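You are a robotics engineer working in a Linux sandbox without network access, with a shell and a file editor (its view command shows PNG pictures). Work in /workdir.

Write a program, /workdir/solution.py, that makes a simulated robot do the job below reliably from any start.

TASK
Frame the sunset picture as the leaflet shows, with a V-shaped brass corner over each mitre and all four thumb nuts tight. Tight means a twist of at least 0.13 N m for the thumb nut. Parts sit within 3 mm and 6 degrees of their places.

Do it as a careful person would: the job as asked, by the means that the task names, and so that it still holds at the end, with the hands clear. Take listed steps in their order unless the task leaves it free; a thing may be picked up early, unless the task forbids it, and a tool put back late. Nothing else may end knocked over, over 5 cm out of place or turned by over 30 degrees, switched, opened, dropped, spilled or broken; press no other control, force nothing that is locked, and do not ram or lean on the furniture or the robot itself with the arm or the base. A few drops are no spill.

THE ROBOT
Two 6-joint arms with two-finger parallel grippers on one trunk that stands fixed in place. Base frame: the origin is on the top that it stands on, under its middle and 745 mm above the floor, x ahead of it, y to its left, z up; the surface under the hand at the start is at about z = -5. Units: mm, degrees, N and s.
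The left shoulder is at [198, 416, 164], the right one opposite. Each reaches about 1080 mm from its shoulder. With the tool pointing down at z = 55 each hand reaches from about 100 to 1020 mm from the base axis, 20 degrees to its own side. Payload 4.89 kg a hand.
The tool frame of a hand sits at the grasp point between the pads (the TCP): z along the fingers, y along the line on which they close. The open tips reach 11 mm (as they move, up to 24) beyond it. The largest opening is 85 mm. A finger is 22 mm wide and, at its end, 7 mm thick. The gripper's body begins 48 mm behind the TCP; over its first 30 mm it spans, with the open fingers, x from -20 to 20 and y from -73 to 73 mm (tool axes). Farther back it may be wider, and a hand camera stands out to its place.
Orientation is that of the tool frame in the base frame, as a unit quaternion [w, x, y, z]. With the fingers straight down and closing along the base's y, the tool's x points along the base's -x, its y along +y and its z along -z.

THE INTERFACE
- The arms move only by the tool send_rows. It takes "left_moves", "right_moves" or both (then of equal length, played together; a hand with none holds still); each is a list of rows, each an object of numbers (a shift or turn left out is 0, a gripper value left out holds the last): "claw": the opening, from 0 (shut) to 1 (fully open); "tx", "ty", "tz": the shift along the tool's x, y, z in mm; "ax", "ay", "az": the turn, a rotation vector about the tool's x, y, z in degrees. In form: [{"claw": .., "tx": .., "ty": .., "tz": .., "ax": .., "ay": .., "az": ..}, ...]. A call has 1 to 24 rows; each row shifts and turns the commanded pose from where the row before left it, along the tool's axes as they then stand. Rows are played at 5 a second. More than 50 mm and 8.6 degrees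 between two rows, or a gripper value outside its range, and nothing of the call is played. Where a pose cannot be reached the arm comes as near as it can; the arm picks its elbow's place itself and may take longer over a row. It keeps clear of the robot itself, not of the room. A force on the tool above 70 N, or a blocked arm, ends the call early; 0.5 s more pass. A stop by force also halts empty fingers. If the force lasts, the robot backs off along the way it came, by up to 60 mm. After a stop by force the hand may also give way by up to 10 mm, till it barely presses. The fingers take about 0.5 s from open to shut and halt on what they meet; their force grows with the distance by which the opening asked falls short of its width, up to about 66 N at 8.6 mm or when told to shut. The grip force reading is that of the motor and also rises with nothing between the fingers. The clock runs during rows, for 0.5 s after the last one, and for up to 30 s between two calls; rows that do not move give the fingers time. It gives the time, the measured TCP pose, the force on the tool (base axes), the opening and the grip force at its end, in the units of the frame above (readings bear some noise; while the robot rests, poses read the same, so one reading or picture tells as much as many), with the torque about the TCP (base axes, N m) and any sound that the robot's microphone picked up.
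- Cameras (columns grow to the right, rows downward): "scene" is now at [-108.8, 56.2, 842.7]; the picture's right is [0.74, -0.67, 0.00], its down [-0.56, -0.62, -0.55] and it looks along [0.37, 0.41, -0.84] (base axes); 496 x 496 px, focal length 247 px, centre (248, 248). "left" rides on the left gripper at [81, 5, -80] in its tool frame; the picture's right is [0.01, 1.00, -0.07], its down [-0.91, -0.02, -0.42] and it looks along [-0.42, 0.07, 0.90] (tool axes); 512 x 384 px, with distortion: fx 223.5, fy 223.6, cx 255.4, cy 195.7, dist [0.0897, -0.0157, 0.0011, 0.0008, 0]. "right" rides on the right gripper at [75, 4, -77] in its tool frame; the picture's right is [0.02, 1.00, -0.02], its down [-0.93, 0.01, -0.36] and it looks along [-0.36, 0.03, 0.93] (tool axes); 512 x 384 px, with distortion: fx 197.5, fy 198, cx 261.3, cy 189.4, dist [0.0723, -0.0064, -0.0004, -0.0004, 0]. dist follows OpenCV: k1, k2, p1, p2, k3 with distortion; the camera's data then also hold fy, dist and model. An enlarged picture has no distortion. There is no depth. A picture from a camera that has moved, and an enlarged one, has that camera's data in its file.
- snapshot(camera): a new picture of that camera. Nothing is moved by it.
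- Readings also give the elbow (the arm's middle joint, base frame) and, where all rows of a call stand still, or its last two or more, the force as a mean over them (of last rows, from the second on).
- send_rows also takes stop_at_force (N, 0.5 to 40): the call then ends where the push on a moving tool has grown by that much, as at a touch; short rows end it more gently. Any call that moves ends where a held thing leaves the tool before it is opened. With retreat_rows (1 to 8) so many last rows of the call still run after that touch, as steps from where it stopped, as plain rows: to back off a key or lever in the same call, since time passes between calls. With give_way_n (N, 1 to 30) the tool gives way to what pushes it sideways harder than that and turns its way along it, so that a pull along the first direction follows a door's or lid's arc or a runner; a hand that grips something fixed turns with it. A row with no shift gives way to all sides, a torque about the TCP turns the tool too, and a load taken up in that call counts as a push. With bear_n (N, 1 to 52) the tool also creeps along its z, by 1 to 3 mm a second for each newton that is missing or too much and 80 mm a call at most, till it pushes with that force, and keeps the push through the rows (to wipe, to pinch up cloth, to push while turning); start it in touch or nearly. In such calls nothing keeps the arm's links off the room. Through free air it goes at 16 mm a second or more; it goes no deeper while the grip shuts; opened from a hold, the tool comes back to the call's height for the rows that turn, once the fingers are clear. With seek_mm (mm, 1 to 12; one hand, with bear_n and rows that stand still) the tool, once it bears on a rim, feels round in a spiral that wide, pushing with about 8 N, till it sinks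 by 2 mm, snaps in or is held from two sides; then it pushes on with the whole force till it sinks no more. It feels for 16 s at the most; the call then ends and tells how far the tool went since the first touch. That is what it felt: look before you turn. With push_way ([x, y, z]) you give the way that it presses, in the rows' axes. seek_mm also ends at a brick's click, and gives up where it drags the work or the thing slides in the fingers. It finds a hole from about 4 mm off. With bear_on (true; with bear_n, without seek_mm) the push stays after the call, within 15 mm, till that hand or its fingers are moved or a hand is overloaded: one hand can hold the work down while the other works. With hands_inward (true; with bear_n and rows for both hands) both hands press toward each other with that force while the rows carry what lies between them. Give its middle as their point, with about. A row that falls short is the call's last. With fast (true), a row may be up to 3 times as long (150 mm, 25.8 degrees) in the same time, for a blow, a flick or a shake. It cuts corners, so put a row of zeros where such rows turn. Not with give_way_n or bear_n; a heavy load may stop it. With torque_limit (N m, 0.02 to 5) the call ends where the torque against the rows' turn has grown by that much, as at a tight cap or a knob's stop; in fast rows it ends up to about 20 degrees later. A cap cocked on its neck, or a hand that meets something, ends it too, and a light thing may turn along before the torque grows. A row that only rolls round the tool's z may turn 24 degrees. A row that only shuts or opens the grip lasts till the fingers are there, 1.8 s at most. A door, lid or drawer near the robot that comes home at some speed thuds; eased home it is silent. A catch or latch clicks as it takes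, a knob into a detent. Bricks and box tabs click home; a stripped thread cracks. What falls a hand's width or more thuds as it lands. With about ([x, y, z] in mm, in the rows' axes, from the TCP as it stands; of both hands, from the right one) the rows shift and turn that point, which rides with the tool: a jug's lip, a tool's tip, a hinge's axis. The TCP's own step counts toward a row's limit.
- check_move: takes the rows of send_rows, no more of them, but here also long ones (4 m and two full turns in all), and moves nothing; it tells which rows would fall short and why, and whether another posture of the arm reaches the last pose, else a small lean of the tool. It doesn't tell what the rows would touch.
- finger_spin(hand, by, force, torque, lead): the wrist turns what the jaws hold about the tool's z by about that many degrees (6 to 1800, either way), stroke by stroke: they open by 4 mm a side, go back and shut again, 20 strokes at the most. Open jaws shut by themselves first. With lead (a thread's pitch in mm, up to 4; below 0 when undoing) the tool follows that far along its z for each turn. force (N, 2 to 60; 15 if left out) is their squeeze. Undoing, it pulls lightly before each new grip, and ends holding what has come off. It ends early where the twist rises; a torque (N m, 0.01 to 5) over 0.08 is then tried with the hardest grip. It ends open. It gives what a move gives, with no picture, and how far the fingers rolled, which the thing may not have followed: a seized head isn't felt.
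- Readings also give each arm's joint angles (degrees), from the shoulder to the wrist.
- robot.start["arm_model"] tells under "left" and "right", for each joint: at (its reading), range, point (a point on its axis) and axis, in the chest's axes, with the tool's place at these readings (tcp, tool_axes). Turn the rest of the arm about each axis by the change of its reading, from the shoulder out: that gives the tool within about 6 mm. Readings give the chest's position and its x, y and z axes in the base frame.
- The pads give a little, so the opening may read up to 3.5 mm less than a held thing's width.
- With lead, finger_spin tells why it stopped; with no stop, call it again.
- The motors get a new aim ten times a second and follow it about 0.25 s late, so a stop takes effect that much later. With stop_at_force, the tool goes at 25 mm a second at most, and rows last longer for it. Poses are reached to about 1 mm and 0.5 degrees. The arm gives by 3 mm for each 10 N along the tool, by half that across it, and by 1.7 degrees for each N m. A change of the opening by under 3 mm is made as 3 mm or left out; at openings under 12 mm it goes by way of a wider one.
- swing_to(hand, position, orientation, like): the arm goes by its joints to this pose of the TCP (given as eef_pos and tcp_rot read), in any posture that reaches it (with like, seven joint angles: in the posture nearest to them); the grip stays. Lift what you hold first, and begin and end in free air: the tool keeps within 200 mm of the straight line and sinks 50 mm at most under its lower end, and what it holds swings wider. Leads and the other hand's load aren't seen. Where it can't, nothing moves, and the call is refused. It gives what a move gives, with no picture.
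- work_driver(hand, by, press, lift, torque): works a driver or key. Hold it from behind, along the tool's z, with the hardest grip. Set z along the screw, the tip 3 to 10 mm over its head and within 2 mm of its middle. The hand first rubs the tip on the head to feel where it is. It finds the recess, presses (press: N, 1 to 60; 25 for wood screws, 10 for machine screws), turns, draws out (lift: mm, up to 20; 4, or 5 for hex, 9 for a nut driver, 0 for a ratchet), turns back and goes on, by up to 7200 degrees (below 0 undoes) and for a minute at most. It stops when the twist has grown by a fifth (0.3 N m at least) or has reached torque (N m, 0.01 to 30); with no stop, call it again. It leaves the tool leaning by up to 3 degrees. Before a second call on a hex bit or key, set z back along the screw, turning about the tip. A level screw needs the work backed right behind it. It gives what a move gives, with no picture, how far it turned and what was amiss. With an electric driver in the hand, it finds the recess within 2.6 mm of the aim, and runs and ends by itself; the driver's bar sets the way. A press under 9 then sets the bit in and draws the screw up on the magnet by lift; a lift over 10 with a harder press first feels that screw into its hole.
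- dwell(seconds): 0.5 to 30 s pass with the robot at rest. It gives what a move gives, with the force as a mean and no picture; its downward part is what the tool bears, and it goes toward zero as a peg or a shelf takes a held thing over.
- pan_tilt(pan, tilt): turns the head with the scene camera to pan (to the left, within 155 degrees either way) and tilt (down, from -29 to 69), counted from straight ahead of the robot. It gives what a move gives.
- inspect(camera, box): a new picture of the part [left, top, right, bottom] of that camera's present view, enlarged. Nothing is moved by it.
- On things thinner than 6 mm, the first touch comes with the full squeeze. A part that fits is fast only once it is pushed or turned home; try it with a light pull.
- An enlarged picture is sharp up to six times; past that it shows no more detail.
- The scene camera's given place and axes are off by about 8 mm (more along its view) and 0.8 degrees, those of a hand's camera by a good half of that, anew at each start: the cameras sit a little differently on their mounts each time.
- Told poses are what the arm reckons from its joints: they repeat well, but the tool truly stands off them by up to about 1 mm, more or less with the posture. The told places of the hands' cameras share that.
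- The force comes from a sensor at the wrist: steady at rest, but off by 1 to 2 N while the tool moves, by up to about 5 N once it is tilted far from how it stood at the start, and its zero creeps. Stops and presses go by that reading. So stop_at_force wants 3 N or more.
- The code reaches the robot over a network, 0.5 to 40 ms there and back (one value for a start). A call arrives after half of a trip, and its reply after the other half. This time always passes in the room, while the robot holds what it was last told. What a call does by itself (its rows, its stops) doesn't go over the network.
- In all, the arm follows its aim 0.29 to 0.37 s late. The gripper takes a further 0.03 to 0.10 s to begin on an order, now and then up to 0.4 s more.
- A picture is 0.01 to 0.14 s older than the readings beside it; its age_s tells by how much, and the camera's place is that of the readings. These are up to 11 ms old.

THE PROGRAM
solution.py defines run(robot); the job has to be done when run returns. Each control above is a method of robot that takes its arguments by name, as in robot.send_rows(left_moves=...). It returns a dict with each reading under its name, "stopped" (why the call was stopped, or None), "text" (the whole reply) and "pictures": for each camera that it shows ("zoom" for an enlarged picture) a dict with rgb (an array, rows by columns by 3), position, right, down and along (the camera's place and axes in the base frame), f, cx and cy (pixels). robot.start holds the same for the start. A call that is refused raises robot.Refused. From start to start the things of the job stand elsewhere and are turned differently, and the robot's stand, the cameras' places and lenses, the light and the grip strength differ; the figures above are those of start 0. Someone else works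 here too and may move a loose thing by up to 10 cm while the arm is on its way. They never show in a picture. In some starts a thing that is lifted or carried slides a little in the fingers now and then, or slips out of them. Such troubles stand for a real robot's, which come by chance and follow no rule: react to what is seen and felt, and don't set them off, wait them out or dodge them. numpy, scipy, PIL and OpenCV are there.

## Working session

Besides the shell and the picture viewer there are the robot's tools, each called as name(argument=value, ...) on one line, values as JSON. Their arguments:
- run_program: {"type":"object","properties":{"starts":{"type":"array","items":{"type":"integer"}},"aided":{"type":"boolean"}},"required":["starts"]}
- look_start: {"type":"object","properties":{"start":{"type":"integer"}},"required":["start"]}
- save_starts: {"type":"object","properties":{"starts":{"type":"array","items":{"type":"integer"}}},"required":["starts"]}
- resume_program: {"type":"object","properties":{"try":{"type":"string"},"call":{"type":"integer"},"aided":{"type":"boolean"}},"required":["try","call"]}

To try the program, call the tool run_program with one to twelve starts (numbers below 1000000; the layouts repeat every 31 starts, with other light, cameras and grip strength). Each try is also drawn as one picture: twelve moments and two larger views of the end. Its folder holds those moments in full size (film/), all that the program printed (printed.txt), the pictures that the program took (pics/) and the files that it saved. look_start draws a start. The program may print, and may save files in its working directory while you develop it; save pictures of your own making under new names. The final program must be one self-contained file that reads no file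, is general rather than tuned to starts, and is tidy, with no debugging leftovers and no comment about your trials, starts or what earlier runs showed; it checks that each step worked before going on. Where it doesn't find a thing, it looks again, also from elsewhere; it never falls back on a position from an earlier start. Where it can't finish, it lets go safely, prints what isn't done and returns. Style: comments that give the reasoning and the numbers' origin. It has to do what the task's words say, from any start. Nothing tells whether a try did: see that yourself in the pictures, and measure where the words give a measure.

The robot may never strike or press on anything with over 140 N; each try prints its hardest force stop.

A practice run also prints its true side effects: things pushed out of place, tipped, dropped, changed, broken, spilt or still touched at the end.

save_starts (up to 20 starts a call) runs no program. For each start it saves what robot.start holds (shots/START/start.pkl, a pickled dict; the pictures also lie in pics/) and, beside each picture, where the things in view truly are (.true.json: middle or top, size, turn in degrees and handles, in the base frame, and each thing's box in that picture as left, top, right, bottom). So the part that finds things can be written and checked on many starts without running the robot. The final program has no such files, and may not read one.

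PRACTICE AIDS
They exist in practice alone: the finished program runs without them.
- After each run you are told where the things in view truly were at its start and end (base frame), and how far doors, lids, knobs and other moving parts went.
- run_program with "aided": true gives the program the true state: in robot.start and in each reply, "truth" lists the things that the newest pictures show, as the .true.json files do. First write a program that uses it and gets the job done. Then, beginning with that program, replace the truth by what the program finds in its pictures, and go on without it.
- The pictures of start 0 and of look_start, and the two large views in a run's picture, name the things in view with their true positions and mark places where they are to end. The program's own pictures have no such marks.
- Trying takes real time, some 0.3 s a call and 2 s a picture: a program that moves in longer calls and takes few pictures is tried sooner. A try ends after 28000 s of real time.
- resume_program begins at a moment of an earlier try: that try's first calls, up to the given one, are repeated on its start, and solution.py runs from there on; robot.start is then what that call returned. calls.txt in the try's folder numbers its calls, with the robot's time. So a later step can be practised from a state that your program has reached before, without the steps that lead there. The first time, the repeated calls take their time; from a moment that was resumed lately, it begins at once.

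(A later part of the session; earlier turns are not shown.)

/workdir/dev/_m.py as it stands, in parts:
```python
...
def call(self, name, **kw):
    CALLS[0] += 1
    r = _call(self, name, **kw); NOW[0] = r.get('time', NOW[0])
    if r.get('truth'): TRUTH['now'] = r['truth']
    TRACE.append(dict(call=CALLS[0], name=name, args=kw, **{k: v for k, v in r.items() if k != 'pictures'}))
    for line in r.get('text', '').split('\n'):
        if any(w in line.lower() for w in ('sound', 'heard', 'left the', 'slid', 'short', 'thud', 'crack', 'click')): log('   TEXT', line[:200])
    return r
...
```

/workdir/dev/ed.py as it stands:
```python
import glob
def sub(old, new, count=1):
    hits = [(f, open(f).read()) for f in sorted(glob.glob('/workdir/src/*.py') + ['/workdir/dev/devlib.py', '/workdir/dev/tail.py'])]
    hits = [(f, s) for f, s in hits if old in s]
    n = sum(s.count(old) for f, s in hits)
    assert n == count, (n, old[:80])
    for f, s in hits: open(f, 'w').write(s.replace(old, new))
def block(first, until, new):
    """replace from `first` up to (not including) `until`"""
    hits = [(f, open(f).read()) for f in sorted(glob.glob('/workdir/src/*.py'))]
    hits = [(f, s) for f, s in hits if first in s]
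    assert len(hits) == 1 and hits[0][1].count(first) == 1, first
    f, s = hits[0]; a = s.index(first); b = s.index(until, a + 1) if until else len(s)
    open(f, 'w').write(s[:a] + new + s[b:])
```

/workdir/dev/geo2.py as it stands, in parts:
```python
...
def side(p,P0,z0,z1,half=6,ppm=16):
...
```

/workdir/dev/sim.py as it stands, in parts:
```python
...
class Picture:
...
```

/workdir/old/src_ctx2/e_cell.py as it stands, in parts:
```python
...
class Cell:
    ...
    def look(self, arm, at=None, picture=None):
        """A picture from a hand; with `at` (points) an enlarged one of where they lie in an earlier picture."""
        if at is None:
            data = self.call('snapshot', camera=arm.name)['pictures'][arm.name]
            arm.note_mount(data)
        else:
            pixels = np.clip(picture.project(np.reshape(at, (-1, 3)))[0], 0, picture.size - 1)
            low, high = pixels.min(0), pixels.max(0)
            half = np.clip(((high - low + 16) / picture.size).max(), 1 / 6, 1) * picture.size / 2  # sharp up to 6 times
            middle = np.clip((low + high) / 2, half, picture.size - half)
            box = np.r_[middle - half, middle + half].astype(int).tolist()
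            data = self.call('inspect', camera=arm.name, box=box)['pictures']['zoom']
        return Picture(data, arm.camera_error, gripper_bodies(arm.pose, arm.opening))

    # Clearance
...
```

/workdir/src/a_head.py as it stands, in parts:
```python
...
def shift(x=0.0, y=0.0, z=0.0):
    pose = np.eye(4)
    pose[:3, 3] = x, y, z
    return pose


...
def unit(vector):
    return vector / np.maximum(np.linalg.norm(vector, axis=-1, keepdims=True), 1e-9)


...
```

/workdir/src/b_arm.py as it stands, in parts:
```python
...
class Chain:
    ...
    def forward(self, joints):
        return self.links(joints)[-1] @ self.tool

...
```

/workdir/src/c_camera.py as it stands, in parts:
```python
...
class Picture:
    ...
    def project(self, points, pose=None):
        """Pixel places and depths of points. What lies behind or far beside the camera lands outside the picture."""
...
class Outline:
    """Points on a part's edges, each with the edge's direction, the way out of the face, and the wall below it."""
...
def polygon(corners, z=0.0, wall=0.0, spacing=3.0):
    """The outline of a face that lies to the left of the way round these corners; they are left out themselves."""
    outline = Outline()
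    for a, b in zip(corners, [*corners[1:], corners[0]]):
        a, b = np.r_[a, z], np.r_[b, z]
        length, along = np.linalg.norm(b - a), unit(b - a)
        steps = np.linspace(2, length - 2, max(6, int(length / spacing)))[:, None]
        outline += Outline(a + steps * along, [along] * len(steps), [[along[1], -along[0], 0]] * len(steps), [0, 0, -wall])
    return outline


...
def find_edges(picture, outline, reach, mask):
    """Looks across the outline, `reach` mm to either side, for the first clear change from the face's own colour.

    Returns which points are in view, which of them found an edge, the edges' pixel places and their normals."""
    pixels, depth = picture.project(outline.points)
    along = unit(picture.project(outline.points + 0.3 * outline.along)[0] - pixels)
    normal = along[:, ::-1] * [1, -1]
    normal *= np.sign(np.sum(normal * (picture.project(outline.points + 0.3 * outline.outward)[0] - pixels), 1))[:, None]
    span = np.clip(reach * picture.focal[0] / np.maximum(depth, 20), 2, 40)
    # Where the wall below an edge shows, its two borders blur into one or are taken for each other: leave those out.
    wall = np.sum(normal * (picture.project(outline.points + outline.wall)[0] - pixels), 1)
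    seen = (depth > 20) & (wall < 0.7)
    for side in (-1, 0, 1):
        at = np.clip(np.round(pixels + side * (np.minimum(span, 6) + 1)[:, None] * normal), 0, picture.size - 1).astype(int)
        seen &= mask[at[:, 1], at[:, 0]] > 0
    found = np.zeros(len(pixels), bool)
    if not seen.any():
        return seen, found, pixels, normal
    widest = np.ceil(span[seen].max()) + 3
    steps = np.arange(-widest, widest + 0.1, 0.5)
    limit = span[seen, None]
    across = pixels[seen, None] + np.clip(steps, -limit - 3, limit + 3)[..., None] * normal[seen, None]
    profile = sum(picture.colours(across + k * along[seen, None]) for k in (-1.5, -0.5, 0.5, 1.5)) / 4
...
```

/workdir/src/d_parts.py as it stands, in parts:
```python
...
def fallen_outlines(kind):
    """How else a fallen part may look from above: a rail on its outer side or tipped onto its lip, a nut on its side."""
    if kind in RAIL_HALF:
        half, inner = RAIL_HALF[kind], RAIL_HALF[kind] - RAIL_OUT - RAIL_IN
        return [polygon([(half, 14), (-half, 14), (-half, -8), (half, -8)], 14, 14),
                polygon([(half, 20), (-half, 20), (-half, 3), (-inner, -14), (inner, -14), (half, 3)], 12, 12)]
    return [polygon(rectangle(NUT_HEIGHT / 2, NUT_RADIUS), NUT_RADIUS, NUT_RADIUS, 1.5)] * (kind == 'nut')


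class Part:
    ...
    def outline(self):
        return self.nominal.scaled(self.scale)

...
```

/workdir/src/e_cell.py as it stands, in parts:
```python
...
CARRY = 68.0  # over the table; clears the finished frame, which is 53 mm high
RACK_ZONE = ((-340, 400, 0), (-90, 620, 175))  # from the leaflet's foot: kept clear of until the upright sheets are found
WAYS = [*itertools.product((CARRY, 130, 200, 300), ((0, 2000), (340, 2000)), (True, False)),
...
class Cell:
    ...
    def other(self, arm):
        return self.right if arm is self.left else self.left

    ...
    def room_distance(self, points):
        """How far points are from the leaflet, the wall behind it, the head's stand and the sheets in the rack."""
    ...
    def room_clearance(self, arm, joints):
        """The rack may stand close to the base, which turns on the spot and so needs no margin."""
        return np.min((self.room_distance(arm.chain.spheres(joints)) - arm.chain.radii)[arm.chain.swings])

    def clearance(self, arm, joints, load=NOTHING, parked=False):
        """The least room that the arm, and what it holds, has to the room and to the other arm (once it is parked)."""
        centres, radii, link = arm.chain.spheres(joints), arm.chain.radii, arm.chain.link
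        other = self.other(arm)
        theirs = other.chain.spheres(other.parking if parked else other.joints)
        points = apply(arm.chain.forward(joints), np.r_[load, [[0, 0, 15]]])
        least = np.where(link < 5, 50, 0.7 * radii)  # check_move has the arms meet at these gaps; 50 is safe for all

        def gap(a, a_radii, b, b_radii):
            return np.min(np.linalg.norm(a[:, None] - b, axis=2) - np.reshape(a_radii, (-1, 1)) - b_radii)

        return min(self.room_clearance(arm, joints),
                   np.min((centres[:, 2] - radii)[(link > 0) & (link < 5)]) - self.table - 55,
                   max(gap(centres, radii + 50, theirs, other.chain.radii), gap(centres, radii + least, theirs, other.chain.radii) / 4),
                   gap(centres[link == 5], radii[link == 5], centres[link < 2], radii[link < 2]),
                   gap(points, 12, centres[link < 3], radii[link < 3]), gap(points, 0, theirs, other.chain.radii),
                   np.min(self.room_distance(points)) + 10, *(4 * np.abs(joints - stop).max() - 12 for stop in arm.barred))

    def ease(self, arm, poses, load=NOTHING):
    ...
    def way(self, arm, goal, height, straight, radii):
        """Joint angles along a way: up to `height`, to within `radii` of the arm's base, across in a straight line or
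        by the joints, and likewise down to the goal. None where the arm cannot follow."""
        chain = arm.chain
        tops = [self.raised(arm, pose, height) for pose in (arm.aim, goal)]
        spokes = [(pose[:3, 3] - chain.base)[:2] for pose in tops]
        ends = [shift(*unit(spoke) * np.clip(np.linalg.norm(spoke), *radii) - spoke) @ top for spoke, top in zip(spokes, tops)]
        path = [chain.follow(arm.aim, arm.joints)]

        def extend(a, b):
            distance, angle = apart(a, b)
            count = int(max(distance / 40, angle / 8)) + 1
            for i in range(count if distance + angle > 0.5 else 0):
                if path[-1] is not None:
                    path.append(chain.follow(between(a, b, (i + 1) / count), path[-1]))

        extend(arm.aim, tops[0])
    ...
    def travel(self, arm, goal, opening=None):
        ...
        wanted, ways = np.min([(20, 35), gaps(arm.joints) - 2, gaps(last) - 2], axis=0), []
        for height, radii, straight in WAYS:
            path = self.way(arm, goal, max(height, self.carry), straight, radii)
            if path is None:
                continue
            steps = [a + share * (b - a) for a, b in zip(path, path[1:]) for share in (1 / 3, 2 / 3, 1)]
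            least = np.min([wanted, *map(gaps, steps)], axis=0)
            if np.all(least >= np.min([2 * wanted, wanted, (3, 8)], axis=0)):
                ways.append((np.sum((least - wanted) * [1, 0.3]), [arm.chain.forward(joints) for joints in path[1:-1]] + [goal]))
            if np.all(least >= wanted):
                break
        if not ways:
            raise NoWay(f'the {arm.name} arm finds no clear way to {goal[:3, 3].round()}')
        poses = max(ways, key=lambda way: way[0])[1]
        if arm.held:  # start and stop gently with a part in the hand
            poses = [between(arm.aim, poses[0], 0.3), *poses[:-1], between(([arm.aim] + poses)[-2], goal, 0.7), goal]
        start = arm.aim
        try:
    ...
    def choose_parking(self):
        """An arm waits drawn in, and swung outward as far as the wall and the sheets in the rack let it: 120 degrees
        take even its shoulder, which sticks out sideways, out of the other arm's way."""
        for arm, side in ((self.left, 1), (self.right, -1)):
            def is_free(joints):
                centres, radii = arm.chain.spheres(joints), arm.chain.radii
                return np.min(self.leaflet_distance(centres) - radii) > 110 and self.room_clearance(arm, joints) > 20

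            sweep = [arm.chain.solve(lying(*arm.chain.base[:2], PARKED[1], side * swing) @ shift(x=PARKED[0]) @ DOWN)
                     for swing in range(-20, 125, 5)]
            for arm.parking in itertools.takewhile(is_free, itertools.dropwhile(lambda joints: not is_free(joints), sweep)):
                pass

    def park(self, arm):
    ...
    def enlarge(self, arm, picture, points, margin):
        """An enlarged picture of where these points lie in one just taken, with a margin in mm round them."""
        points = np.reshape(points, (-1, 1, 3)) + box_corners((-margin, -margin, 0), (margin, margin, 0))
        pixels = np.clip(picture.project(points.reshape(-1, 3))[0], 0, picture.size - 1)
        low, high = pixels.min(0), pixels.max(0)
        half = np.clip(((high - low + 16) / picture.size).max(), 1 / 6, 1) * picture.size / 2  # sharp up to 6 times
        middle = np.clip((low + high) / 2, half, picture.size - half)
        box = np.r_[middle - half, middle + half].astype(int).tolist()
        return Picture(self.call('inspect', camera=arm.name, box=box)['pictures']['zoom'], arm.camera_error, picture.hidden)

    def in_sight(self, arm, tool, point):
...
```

```bash
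cd /workdir && cat > /tmp/e1.py <<'EOF'
exec(open('/workdir/dev/ed.py').read())
sub("""        outline += Outline(a + steps * along, [along] * len(steps), [[along[1], -along[0], 0]] * len(steps), [0, 0, -wall])
""", """        outward = [along[1], -along[0], 0]
        outline += Outline(a + steps * along, [along] * len(steps), [outward] * len(steps), [0, 0, -wall])
""")
sub("""    normal *= np.sign(np.sum(normal * (picture.project(outline.points + 0.3 * outline.outward)[0] - pixels), 1))[:, None]
""", """    outward = picture.project(outline.points + 0.3 * outline.outward)[0] - pixels
    normal *= np.sign(np.sum(normal * outward, 1))[:, None]
""")
sub("""        at = np.clip(np.round(pixels + side * (np.minimum(span, 6) + 1)[:, None] * normal), 0, picture.size - 1).astype(int)
""", """        at = np.round(pixels + side * (np.minimum(span, 6) + 1)[:, None] * normal).clip(0, picture.size - 1).astype(int)
""")
sub("""How else a fallen part may look from above: a rail on its outer side or tipped onto its lip, a nut on its side.""",
    """How else a fallen part may look from above: a rail on its outer side or on its lip, a nut on its side.""")
sub("""# from the leaflet's foot: kept clear of until the upright sheets are found""", """# from the leaflet's foot: avoided until the upright sheets are found""")
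sub("""        return min(self.room_clearance(arm, joints),
                   np.min((centres[:, 2] - radii)[(link > 0) & (link < 5)]) - self.table - 55,
                   max(gap(centres, radii + 50, theirs, other.chain.radii), gap(centres, radii + least, theirs, other.chain.radii) / 4),
""", """        safe, bare = (gap(centres, radii + margin, theirs, other.chain.radii) for margin in (50, least))
        return min(self.room_clearance(arm, joints), np.min(self.room_distance(points)) + 10, max(safe, bare / 4),
                   np.min((centres[:, 2] - radii)[(link > 0) & (link < 5)]) - self.table - 55,
""")
sub("""                   np.min(self.room_distance(points)) + 10, *(4 * np.abs(joints - stop).max() - 12 for stop in arm.barred))
""", """                   *(4 * np.abs(joints - stop).max() - 12 for stop in arm.barred))
""")
sub("""        ends = [shift(*unit(spoke) * np.clip(np.linalg.norm(spoke), *radii) - spoke) @ top for spoke, top in zip(spokes, tops)]
""", """        ends = [shift(*unit(spoke) * np.clip(np.linalg.norm(spoke), *radii) - spoke) @ top
                for spoke, top in zip(spokes, tops)]
""")
sub("""                ways.append((np.sum((least - wanted) * [1, 0.3]), [arm.chain.forward(joints) for joints in path[1:-1]] + [goal]))
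""", """                ways.append((np.sum((least - wanted) * [1, 0.3]), [*map(arm.chain.forward, path[1:-1]), goal]))
""")
sub("""            for arm.parking in itertools.takewhile(is_free, itertools.dropwhile(lambda joints: not is_free(joints), sweep)):
                pass
""", """            free = itertools.takewhile(is_free, itertools.dropwhile(lambda joints: not is_free(joints), sweep))
            arm.parking = [arm.parking, *free][-1]
""")
sub("""        return Picture(self.call('inspect', camera=arm.name, box=box)['pictures']['zoom'], arm.camera_error, picture.hidden)
""", """        data = self.call('inspect', camera=arm.name, box=box)['pictures']['zoom']
        return Picture(data, arm.camera_error, picture.hidden)
""")
EOF
python3 /tmp/e1.py && cat src/f_find.py
```

```text
# ---------------------------------------------------------------------------------------------------------------------
# Finding things. Pictures are laid on a level plane at the height of a thing's top, and its shape is slid over that.

def best_first(items):
    return sorted(items, key=lambda item: -item[0])


def sample(picture, image, points):
    """An image's values at points (a two-dimensional array of them), and where these are in view."""
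    pixels, depth = picture.project(points)
    seen = (pixels >= 0).all(-1) & (pixels <= picture.size - 1).all(-1) & (depth > 20)
    return picture.colours(pixels, image), seen & (picture.colours(pixels, picture.clear) > 0)


def ground_grid(frame, xs, ys):
    """Points of a grid in a frame's x-y plane: rows go along y, columns along x."""
    return apply(frame, np.stack([*np.meshgrid(xs, ys), np.zeros((len(ys), len(xs)))], -1))


class Map:
    """Per-picture images merged on a level grid. Near and steep views count most; what no picture shows is zero.

    With `around` (mm) each value is taken against its surroundings and kept within 1, so that faint shapes count too."""

    def __init__(self, pictures, images, frame, half, step, around=None):
        self.frame, self.step = frame, step
        self.xs, self.ys = (np.arange(-h, h + 0.1, step) for h in half)
        self.points = ground_grid(frame, self.xs, self.ys)
        total = weights = np.zeros(self.points.shape[:2])
        for picture, image in zip(pictures, images):
            values, seen = sample(picture, image, self.points)
            if around:
                mean, share = (cv2.GaussianBlur(np.float32(a), (0, 0), around / step) for a in (values * seen, seen))
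                values = np.clip(values - mean / np.maximum(share, 1e-3), -1, 1)
            ray = picture.place - self.points
            weight = seen * (1000 * ray[..., 2] / np.sum(ray * ray, -1)) ** 4
            total, weights = total + weight * values, weights + weight
        self.seen = weights > 0
        self.values = np.float32(total / np.maximum(weights, 1e-12))

    def at(self, points):
        cells = np.float32((apply(inverse(self.frame), points)[None, :, :2] - [self.xs[0], self.ys[0]]) / self.step)
        return cv2.remap(self.values, cells[..., 0], cells[..., 1], cv2.INTER_LINEAR)[0]

    def slide(self, plus, minus, yaws, least):
        """(score, pose) of the best places for a pattern: the mean under its `plus` less that under its `minus` points."""
        size = int(np.linalg.norm(np.r_[plus, minus][:, :2], axis=1).max() / self.step) + 2
        best, turns = np.full(self.values.shape, -np.inf, np.float32), np.zeros(self.values.shape)
        for yaw in yaws:
            kernel = np.zeros((2 * size + 1,) * 2, np.float32)
            for points, sign in ((plus, 1), (minus, -1)):
                columns, rows = (np.round(apply(turn('z', yaw), points)[:, :2] / self.step).astype(int) + size).T
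                np.add.at(kernel, (rows, columns), sign / max(len(points), 1))
            scores = cv2.filter2D(self.values, -1, kernel, borderType=cv2.BORDER_CONSTANT)
            turns[scores > best] = yaw
            best = np.maximum(best, scores)
        rows, columns = np.nonzero((best == maximum_filter(best, 1 + 2 * int(8 / self.step))) & (best > least))
        return best_first((float(best[row, column]), self.frame @ lying(self.xs[column], self.ys[row], 0, turns[row, column]))
                          for row, column in zip(rows, columns))


def best_supported(pictures, outline, poses):
    """(support, pose) for the one of these poses at which the pictures' edges run best along an outline; 1 is perfect.

    The edges are grouped by the way they face, and the weakest group counts extra: a rail's short ends then tell as much
    as its long sides do, and the end of a bar does not pass for a nut."""
    points = np.array([apply(pose, outline.points) for pose in poses])
    ahead = np.array([apply(pose, outline.points + outline.along) for pose in poses])
    total = weights = np.zeros(points.shape[:2])
    for picture in pictures:
        grain, seen = sample(picture, picture.grain, points)
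        step = picture.project(ahead)[0] - picture.project(points)[0]
        (x, y), weight = np.moveaxis(unit(step), -1, 0), seen * np.sum(step * step, -1)
        total, weights = total + weight * (grain[..., 0] * (y * y - x * x) - 2 * grain[..., 1] * x * y), weights + weight
    support = total / (weights + 0.005)
    facing = [outline.outward @ way > 0.7 for way in np.r_[np.eye(3), -np.eye(3)]]
    groups = [support[:, group].mean(1) for group in facing if group.any()]
    marks = (2 * np.mean(groups, 0) + np.min(groups, 0)) / 3
    return max(marks.max(), 0), poses[marks.argmax()]


SEARCH_STEPS = np.diag([2, 1, 1, 1.5, 1.5, 0.7])  # shifts and turns; each moves a part's edges by about a pixel
LEVEL_STEPS, TIPPING_STEPS = SEARCH_STEPS[[1, 5, 0, 1, 5, 0]], SEARCH_STEPS[[4, 3, 5, 1, 0, 2, 4, 3, 1, 0]]


def climb(pictures, outline, pose, steps, count):
    """(support, pose) after searching along each of these steps (shifts and turns) in turn, `count` times either way."""
    for step in steps:
        support, pose = best_supported(pictures, outline, [pose @ motion(k * step) for k in range(-count, count + 1)])
    return support, pose


# The leaflet tells where the wall is and which way the kit is laid out.

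def leaflet_place(cell, pictures):
    """The leaflet's rough pose: its foot is a step from mat to white paper, with drawings behind it."""
    lights = [cv2.blur(np.log(picture.rgb.min(2) + 10), (2, 2)) for picture in pictures]  # white is bright in all colours
    along = np.arange(-190, 191, 5.0)
    foot = np.c_[0 * along, along, 0 * along]
    beyond = np.r_[foot[:12] - [0, 100, 0], foot[-12:] + [0, 100, 0]]  # the mat's own edge would go on there
    places = []
    for picture, light in zip(pictures, lights):
        ground = Map([picture], [light], shift(650, 250, cell.table), (450, 900), 5)
        seen = cv2.erode(np.uint8(ground.seen), np.ones((5, 5)))
        ground.values = seen * np.clip((np.roll(ground.values, -1, 1) - np.roll(ground.values, 1, 1)) / 0.2, -1, 1)
        places += ground.slide(foot, np.r_[beyond, foot - [25, 0, 0]], np.arange(-50, 51, 2.0), 0.25)[:12]
    # The bottom row shows the finished frame twice, dark on white, 104 mm to either side of the middle.
    board = ground_grid(np.eye(4), np.arange(-27.5, 85, 5.0), np.arange(-300, 301, 5.0))
    up, aside = board[..., 0], board[..., 1]
    board = np.where(up[..., None] > 0, apply(turn('y', -LEAFLET_SLOPE), board), board)
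    drawn = (np.abs(np.abs(aside) - 104) < 45) & (np.abs(up - 45) < 28)
    pattern = np.where(up < 0, 0.5, 1.0 - drawn)
    marks = []
    for _, pose in places:
        samples = [sample(picture, light, apply(pose, board)) for picture, light in zip(pictures, lights)]
        for slip in range(-18, 19, 2):
            within, expected = np.roll(np.abs(aside) < 195, slip, 0), np.roll(pattern, slip, 0)
            agreement = area = 0
            for values, seen in samples:
                a, b = values[seen & within], expected[seen & within]
                if len(a) > 300 and b.std() > 0.2:
                    agreement += len(a) * np.mean((a - a.mean()) * (b - b.mean())) / (a.std() + 0.05) / b.std()
                    area += len(a)
            marks.append((agreement / max(area, within.sum()), pose @ shift(y=5.0 * slip)))
    if not marks or best_first(marks)[0][0] < 0.3:  # look-alikes reach 0.27
        raise Trouble('the leaflet is not in sight')
    log('leaflet', best_first(marks)[0][0], P(best_first(marks)[0][1]))
    return best_first(marks)[0][1]


def measure_leaflet(cell, pictures, margin):
    """Fits its foot and sloping sides in a survey's pictures, and reckons it `margin` nearer and wider than it seems."""
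    pose = leaflet_place(cell, pictures)
    sides = polygon([(250, -210), (0, -210), (0, 210), (250, 210)], spacing=5)  # from outside: the print has edges too
    sides = sides[sides.points[:, 0] < 249].moved(turn('y', -LEAFLET_SLOPE))

    def outline_at(numbers):
        return sides.scaled(numbers[3]).moved(pose @ lying(*numbers[:2], 0, numbers[2]))

    numbers, share = fit_edges(pictures[:-1], outline_at, [0, 0, 0, 1], [4, 10, 1.5, 0.04], (14, 8, 4), tolerance=4)
    log('leaflet', P(pose @ lying(*numbers[:2], 0, numbers[2])), 210 * numbers[3], share)
    margin += 10 * (share < 0.6)
    cell.leaflet = pose @ lying(numbers[0] - margin, numbers[1], 0, numbers[2])
    cell.leaflet_half = 210 * numbers[3] + 3 + margin


# The parts are told by their colour against the mat's, because the white balance differs from picture to picture.

# A tone is lightness, warmth (red against blue) and green (against both), as logarithms. For each material: the ranges
# measured on it, widened, and the weights of the three by which it stands out from what it lies on.
TONES = {'board': (((-1.2, 0.5), (0.15, 0.9), (-0.14, 0.14)), (0, 14, 0)),
         'pine': (((-1.2, 0.6), (0.15, 1.5), (-0.14, 0.4)), (0, 14, 0)),
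         'walnut': (((-1.3, 0.25), (0.1, 0.7), (-0.14, 0.02)), (0, 20, -20)),
         'brass': (((-1.2, 1.5), (0.5, 2.5), (0.09, 0.8)), (0, 0, 80)),
         'black': (((-1.6, -0.12), (-0.1, 0.2), (-0.08, 0.08)), (-16, 0, 0)),
         'cream': (((0.1, 1.0), (0.1, 0.4), (-0.05, 0.1)), (14, 0, 0)),
         'paper': (((0.15, 2.0), (-0.05, 0.45), (-0.08, 0.1)), (14, 0, 0)),
         'glass': (((0.25, 2.0), (-0.1, 0.1), (-0.1, 0.1)), (10, 0, 0))}  # in a picture of the tint alone
GLARE = ((0.4, 2.0), (0.0, 2.5), (0.0, 0.8))  # brass turns white where it mirrors a lamp
DULL = ((-1.6, -0.35), (0.1, 1.1), (-0.1, 0.08))  # a tipped rail's faces lack the sheen of a level one's
MAT = ((-0.5, 0.3), (-0.15, 0.1), (-0.05, 0.05))
KIT = (-230.0, 60.0, 380.0, 680.0)  # the area that is searched, from the leaflet's foot: its middle and half sizes
# For each kind: its material, half the width of its face, the turns to try, and the height of its origin. Those that are
# easier to tell come first.
LOOKS = {'panel': ('board', 14, np.arange(0, 180, 3.0), PANEL[2]), 'rack': ('pine', 10, np.arange(0, 180, 4.0), 0),
         'mount': ('cream', 12, np.arange(0, 180, 3.0), 11), 'spacer': ('black', 6, np.arange(0, 180, 3.0), 11),
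         'long rail': ('walnut', 13, np.arange(0, 360, 4.0), 0), 'short rail': ('walnut', 13, np.arange(0, 360, 4.0), 0),
         'corner': ('brass', 8, np.arange(0, 360, 8.0), 12), 'nut': ('brass', 7, np.arange(0, 180, 20.0), 0),
         'picture': ('paper', 8, np.arange(0, 180, 3.0), 0), 'pane': ('glass', 8, np.arange(0, 180, 3.0), 0)}


def tones_of(cell, picture):
    """Each pixel's tone less the mat's. The mat is the bluest of what lies before the leaflet and is not dark."""
    light = np.log(picture.rgb + 6)
    tones = np.dstack([light.mean(2), light[..., 0] - light[..., 2], light[..., 1] - (light[..., 0] + light[..., 2]) / 2])
    values, seen = sample(picture, tones, ground_grid(cell.leaflet, np.arange(-420, -20, 6.0), np.arange(-450, 600, 6.0)))
    values = values[seen] if seen.sum() > 100 else tones.reshape(-1, 3)
    values = values[values[:, 0] >= np.percentile(values[:, 0], 70) - 0.6]
    return tones - np.median(values[values[:, 1] <= np.percentile(values[:, 1], 30)], axis=0)


def likeness(tones, ranges):
    """From 1 where a pixel's tone is within the ranges to 0 where it is well outside of them."""
    low, high = np.transpose(ranges)
    return np.float32(np.clip(1 - np.max(np.maximum(low - tones, tones - high) / [0.2, 0.1, 0.04], axis=2), 0, 1))


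def brassiness(tones):
    return np.maximum(likeness(tones, TONES['brass'][0]), likeness(tones, GLARE))


def show_tint(cell, picture):
    """Makes it a grey picture of the pane's faint blue-green tint. Wood and card are green only in proportion to their
    warmth; the yellow sky is not, so it is masked."""
    sky = np.r_[np.array(SHEET) - BAR['mount'] - 12, THICKNESS['picture']] * cell.scale
    picture.hidden.append(apply(cell.panel.pose, box_corners(-sky, sky)))
    tint = cv2.GaussianBlur(np.float32(tones_of(cell, picture) @ [0, -1.25, 10]), (0, 0), 1)
    picture.rgb = np.dstack([80 * np.exp(np.clip(tint, -0.5, 0.8))] * 3)
    return picture


def search_area(cell, height, near):
    if near is None:
        frame, half = cell.leaflet @ shift(*KIT[:2]), KIT[2:]
    else:
        frame, half = shift(*near[:2]), (280, 280)  # a part's own size and the 100 mm that someone may move it by
    frame[2, 3] = cell.table + height
    return frame, half


def look_alikes(cell, kind):
    """The bodies of known things that could pass for a stray part of this kind. The panel's margins pass for rails."""
    materials = LOOKS[kind][0], 'pine'
    things = [other for other in cell.loose(*LOOKS.keys() - {kind}) + cell.seated(*LOOKS) if LOOKS[other.kind][0] in materials]
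    things += [Part(name, cell.panel.pose @ seat @ shift(z=-8), cell.scale)
               for name in RAIL_HALF if kind in RAIL_HALF for seat, in seats_of(name, cell.scale)]
    return [body for thing in things for body in thing.bodies()]


def candidates(cell, pictures, kind, near=None):
    """(mark, pose) of the places whose shape, colour and edges fit this kind of part; the mark goes up to 1. A part that
    is astray may lie on the mat, on a rest or the panel, on the sheets, or on the pins or a rail."""
    material, width, yaws, under = LOOKS[kind]
    ranges, weights = TONES[material]
    tones = [tones_of(cell, picture) for picture in pictures]
    marked = [np.float32(tone @ weights) for tone in tones]
    alike = [likeness(tone, ranges) for tone in tones]
    if material == 'brass':
        marked = [mark + 12 * np.maximum(tone[..., 0] - GLARE[0][0], 0) for mark, tone in zip(marked, tones)]
        alike = [brassiness(tone) for tone in tones]
    looks, rough = [(shape_of(kind)[0], under, np.eye(4))], []
    if kind in cell.astray:
        looks = list(itertools.product([shape_of(kind)[0], *fallen_outlines(kind)], (0, 12, 27, 38), [np.eye(4)]))
        if kind in THICKNESS and near is not None:  # a sheet may slope from the studs down to the mat
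            looks += [(shape_of(kind)[0], 22, turn('z', way) @ turn('x', 12) @ turn('z', -way)) for way in range(0, 360, 45)]
        if material == 'walnut':
            alike = [np.maximum(like, likeness(tone, DULL)) for like, tone in zip(alike, tones)]
        alike = [like * np.float32(0.15 + 0.85 * picture.open_view(look_alikes(cell, kind), 1))
                 for like, picture in zip(alike, pictures)]
    for outline, under, slope in looks:
        outline = outline.scaled(cell.scale)
        outline, edges = outline[outline.wall[:, 2] <= 0], outline[outline.wall[:, 2] < 0]
        top = edges.points[0, 2]
        frame, half = search_area(cell, under * cell.scale + top, near)
        shapes, colours = Map(pictures, marked, frame @ slope, half, 2, around=8), Map(pictures, alike, frame @ slope, half, 2)
        inner = np.concatenate([edges.points - depth * edges.outward for depth in (3, 6)])
        outer = np.concatenate([edges.points + out * edges.outward for out in (3, 6)])
        face = edges.points - width * edges.outward
        places = []
        for score, pose in shapes.slide(inner, outer, yaws, 0.4)[:300]:
            score *= colours.at(apply(pose, face)).mean() * (cell.leaflet_distance(pose[:3, 3]) > -12) / 2
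            if under > 20 and cell.panel.distance(apply(pose, face), axes=2).min() > 0:  # little else is so high
                score *= 0.6
            if kind in RAIL_HALF:  # where the wood goes on beyond an end, it is a piece of something longer
                beyond = np.array([(RAIL_HALF[kind] * cell.scale + x, 6, 0) for x in range(-6, 30, 4)])
                score *= 1 - 0.7 * max(colours.at(apply(pose, beyond * [end, 1, 1])).min() for end in (-1, 1))
            places.append((score, pose @ shift(z=-top), outline[::2]))
        rough += best_first(places)[:40]
    found = []
    for score, pose, outline in rough:
        support, pose = climb(pictures, outline, pose, TIPPING_STEPS if kind in THICKNESS else LEVEL_STEPS, 4)
        found.append((score * support * trust(cell, kind, pose), pose))
    return best_first(found)


def trust(cell, kind, pose):
    """Halved each time that a closer look did not bear this place out."""
    kinds, reach = (RAIL_HALF, 35) if kind in RAIL_HALF else ([kind], 20)
    return 0.5 ** sum(name in kinds and np.linalg.norm(place - pose[:2, 3]) < reach for name, place in cell.mistaken)


def detect(cell, pictures, kind, near=None):
    """(mark, part) of the loose parts of this kind that the pictures show, the likeliest first. Two things cannot lie in
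    one place, so a rail counts as long or as short, whichever fits it better; only a stray part may lie on another."""
    rivals = RAIL_HALF if kind in RAIL_HALF.keys() - cell.astray else [kind]
    known, most = [cell.panel, *cell.loose(*itertools.takewhile(lambda name: name not in rivals, LOOKS))], 0.2
    if kind in cell.astray:
        known, most = cell.seated(kind), 0.5
    found = []
    marks = [(mark * (1 if name == kind or near is None else 0.75), pose, name)  # a close look expects its own kind
             for name in rivals for mark, pose in candidates(cell, pictures, name, near)]
    for mark, pose, name in best_first(marks):
        if mark < 0.06:
            break
        part = Part(name, pose, cell.scale)
        face = apply(pose, part.outline.points - 5 * part.outline.outward)
        if all(np.mean(other.distance(face, axes=2) < 2) < most for other in known):
            known.append(part)
            found += [(mark, part)] * (name == kind)
            log('   seen', name, P(pose), mark) if len(found) < 6 and name == kind else None
    return found


def picture_candidates(cell, pictures, near=None):
    """(mark, pose) of what may be the upright picture: a block of wood as long as the rack, with a sheet's edges above.

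    The sheet hides a different part of the rack in each picture, so these are searched one by one."""
    s = cell.scale
    frame, half = search_area(cell, RACK[2] * s, near)

    def strip(xs, ys):
        return np.array([(side * x, y, 0) for x in xs for y in ys for side in (-1, 1)]) * s

    wood = strip(range(2, 46, 4), (-4, 0, 4))
    bare = np.r_[strip(range(56, 80, 4), (-4, 0, 4)), strip(range(2, 46, 8), (-30,))]
    blocks = []
    for picture in pictures:
        warm = np.float32(np.clip(tones_of(cell, picture)[..., 1] / 0.3 - 0.5, 0, 1))
        blocks += Map([picture], [warm], frame, half, 3).slide(wood, bare, range(0, 360, 5), 0.5)[:50]
    outline = polygon(rectangle(*SHEET), THICKNESS['picture'] / 2, spacing=8).scaled(s)
    outline = outline[outline.points[:, 1] > (25 - SHEET[1]) * s]
    upright = shift(z=(SLOT_FLOOR - RACK[2] + SHEET[1]) * s) @ turn('x', 90)
    slots = [lying(x, y, 0, yaw) @ upright for x in range(-16, 17, 8) for y in range(-10, 65, 4) for yaw in (-3, 0, 3)]
    found = []
    for score, block in blocks:
        if cell.leaflet_distance(block[:3, 3]) > 20:
            pose = best_supported(pictures, outline, [block @ slot for slot in slots])[1]
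            support, pose = climb(pictures, outline, pose, np.diag([5, 0, 0.3, 0, 0.2, 0])[::2], 9)  # it may stand off the middle
            local = inverse(cell.leaflet) @ pose  # the panel's edge, or a bar of the mount's rest, can look much the same
            likely = box_distance(local[:3, 3], *RACK_ZONE) < 0 and abs(local[0, 0]) > 0.9
            found.append((score * support * trust(cell, 'picture', pose) * (1 if likely else 0.5), pose))
    return best_first(found)
```

```bash
cd /workdir && cat src/g_survey.py
```

```text
# ---------------------------------------------------------------------------------------------------------------------
# Looking round, and measuring the panel and the hand cameras against each other

def find_leaflet(cell):
    """Finds the leaflet roughly, from high up and close to the left arm's base, where nothing can be in the way."""
    arm = cell.left
    for each in (cell.left, cell.right):
        cell.draw_in(each)
    pictures = [Picture(cell.call('snapshot', camera='scene')['pictures']['scene'], hidden=cell.arm_bodies())]
    for azimuth in np.array([20, -35]) - 10 * cell.attempt:
        cell.travel(arm, lying(*arm.chain.base[:2], PARKED[1], azimuth) @ shift(x=PARKED[0]) @ turn('y', -15) @ DOWN)
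        pictures.append(cell.look(arm))
        pictures[-1].hidden = cell.arm_bodies(arm)
    cell.leaflet = leaflet_place(cell, pictures)
    cell.choose_parking()


def survey(cell):
    """Pictures of the whole mat from a row of places 420 mm up. Each survey takes another row, to see behind things."""
    x, aside = ((-230, 0), (-370, 90), (-200, -70))[cell.surveys % 3]
    cell.surveys += 1
    pictures, yaw = [], yaw_of(cell.leaflet)
    for y in range(-380, 600, 235):
        point = apply(cell.leaflet, [x, y + aside, 0])
        arm = cell.handiest(point)
        cell.change_to(arm)
        heading = cell.heading(arm, point)  # the picture's long side goes across the mat; far places are seen at a slant
        pictures += cell.view(arm, point, 420, directions_of((yaw + 90, yaw - 90), (10, -8))
                              + directions_of((heading, heading + 180, yaw + 90, yaw - 90), (0, -12, 25, -25, -35)))
    return pictures + [cell.overview(point)]


def get_ready(cell):
    """Finds leaflet and panel, calibrates the left camera, and notes where the parts are."""
    if cell.leaflet is None:
        find_leaflet(cell)
    pictures = survey(cell)
    measure_leaflet(cell, pictures, 12)  # the camera's and the table's told places are good to about that
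    panels = []
    for cell.scale in (0.94, 1.0, 1.06):  # kits differ in size by some percent
        panels += [(mark, Part('panel', pose, cell.scale)) for mark, pose in candidates(cell, pictures, 'panel')[:1]]
    if not panels or best_first(panels)[0][0] < 0.15:
        raise Trouble('the back panel is not in sight')
    cell.panel = best_first(panels)[0][1]
    cell.scale = cell.panel.scale
    calibrate(cell, cell.left)
    for picture in pictures[:-1]:  # the last one is the head's
        picture.pose = picture.told @ motion(cell.left.camera_error)
    measure_leaflet(cell, pictures, 2)
    take_stock(cell, pictures)
    if cell.attempt < 3 and clear_of_base(cell, cell.panel):
        find_panel_again(cell, cell.working)


def call_in_right(cell):
    """The right camera is measured now, while the panel is still bare. If that hand can't get there, it isn't used."""
    if np.linalg.norm((cell.panel.pose[:3, 3] - cell.right.chain.base)[:2]) < 880 and cell.attempt < 3:
        if cell.attempt:
            cell.change_to(cell.left)
            find_panel_again(cell, cell.left)
        cell.change_to(cell.right)
        calibrate(cell, cell.right)


def take_stock(cell, pictures):
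    """Replaces what was known of the loose parts by what these pictures show."""
    cell.parts = cell.seated(*ORDER) + cell.loose('pane')
    if not cell.seated('picture'):
        found = picture_candidates(cell, pictures)
        if not found:
            raise Trouble('the picture is not in sight')
        log('   seen picture', P(found[0][1]), found[0][0])
        note_picture(cell, found[0][1])
    cell.carry = CARRY
    for kind in LOOKS:
        if kind in ORDER and kind not in UPRIGHT and cell.free_seats(kind):
            cell.parts += [part for _, part in detect(cell, pictures, kind)[:len(cell.free_seats(kind))]]


def note_picture(cell, pose):
    """The pane hardly shows. Until the rack has been seen whole, the arms reckon with one on either side."""
    cell.parts = [part for part in cell.parts if part.kind not in ('picture', 'pane')]
    cell.parts += [Part(kind, pose @ shift(z=side * SLOT_GAP * cell.scale), cell.scale)
                   for kind, side in (('picture', 0), ('pane', -1), ('pane', 1))]
    cell.slot = pose[:3, 3]
    cell.choose_parking()


def frame_outline(cell):
    """The edges that show where the panel is, in its frame: its own, and those of the parts that cover them."""
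    outline = cell.panel.outline
    for sheet in [part for part in cell.seated('picture', *BAR) if part.done][-1:]:  # it has play, so it counts for less
        outline += sheet.outline[::2].moved(sheet.seat)
    for rail in cell.seated(*RAIL_HALF):
        outline = outline[apply(inverse(rail.seat), outline.points)[:, 1] < -RAIL_IN * cell.scale - 8]
    for rail in cell.seated(*RAIL_HALF):  # without their mitres; the sheets keep them at the outer end of their play
        edges = rail.outline
        outline += edges[(np.abs(edges.outward[:, 1]) > 0.99) | (edges.wall[:, 2] == 0)].moved(rail.seat @ shift(y=0.4))
    for corner in cell.seated('corner'):  # seen at a slant, it hides the rails' edges beside it too
        outline = outline[corner.distance(apply(cell.panel.pose, outline.points), axes=2) > 11]
        outline += corner.outline.moved(corner.seat)
    return outline


def calibrate(cell, arm):
    """Finds how the hand's camera truly sits, together with the panel's pose and, the first time, its height and scale.

    Turned views fix the camera's place across the tool, leaning ones its place along it, near and far ones the scale."""
    centre, carry, pictures = cell.panel.pose[:3, 3], cell.carry, []
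    for yaw, lean, height in ((0, 8, 400), (-90, 10, 190), (0, 12, 190), (0, -15, 220), (0, 35, 220), (90, 35, 220),
                              (90, -15, 220), (90, 10, 190), (170, 10, 200)):
        yaws = cell.heading(arm, centre) + yaw + np.array([0, -20, 20, 180])
        pictures += cell.view(arm, centre, height, directions_of(yaws, (lean, lean / 2)))
        if pictures:
            cell.carry = CARRY  # from the first view on, the hand stays over the panel
    cell.carry = carry
    if len(pictures) < 4:
        raise Trouble(f'the {arm.name} arm reaches too few views of the panel')
    first = not cell.other(arm).calibrated
    nominal, guess = cell.panel.nominal, cell.panel.pose

    def outline_at(numbers):
        return nominal.scaled(numbers[10], numbers[11]).moved(guess @ lying(*numbers[6:10]))

    def camera_at(picture, numbers):
        return picture.told @ motion(numbers[:6])

    spread = [5, 5, 5, 0.5, 0.5, 0.5, 8, 8, 6 if first else 0.3, 3, 0.03 if first else 1e-4, 0.05]
    numbers, share = fit_edges(pictures, outline_at, [0] * 10 + [cell.scale, 0], spread, (16, 10, 6, 4, 2, 1.2, 1), camera_at)
    log('calibration', arm.name, len(pictures), numbers, share)
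    if share < 0.7:
        raise Trouble(f'the {arm.name} camera could not be measured against the panel')
    arm.calibrated = True
    higher = feel(cell, guess @ lying(*numbers[6:10])) if first else np.nan
    if abs(higher) < 4:  # the height is seen to within 2 mm, and felt to within 0.3
        numbers[8], spread[8] = numbers[8] + higher, 0.01
        numbers, _ = fit_edges(pictures, outline_at, numbers, spread, (3, 1.5, 1), camera_at)
        log('refit', numbers, _)
    arm.camera_error = numbers[:6]
    if first:
        cell.scale = cell.panel.scale = numbers[10]
        cell.set_panel(guess @ lying(*numbers[6:10]))
        cell.table = cell.leaflet[2, 3] = cell.panel.pose[2, 3] - PANEL[2] * cell.scale


def measure_panel(cell, pictures, guess, reaches, least=0.62):
    """Fits the frame's edges; True if enough of them fit. A panel that has slid along two sides still fits by half."""
    nuts = [body for nut in cell.seated('nut') for body in Part('nut', guess @ nut.seat, cell.scale).bodies()]
    pose, share = fit_pose(pictures, frame_outline(cell), guess, reaches[0] * np.array([0.7, 0.7, 1e-4, 1e-4, 1e-4, 0.3]),
                           reaches, hidden=nuts, tolerance=0.7 * reaches[-1])
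    log('panel', six_of(inverse(cell.panel.pose) @ pose)[[0, 1, 5]], share)
    if share > least:
        cell.set_panel(pose)
    return share > least


def find_panel_again(cell, arm):
    old, outline = cell.panel.pose, frame_outline(cell)[::3]
    pictures, found = cell.view(arm, old[:3, 3], 330), []
    for pose in [old] + [pose for _, pose in candidates(cell, pictures, 'panel', old[:3, 3])[:4]]:
        pose = pose @ turn('z', 180 * (apart(old, pose)[1] > 90))
        found.append(climb(pictures, outline, pose, np.diag([2, 2, 0, 0, 0, 0.7])[[5, 0, 1, 5, 0, 1]], 12))
    if not measure_panel(cell, pictures, best_first(found)[0][1], (6, 3, 2)):
        raise Trouble('the back panel is not where it was')
    return pictures
```

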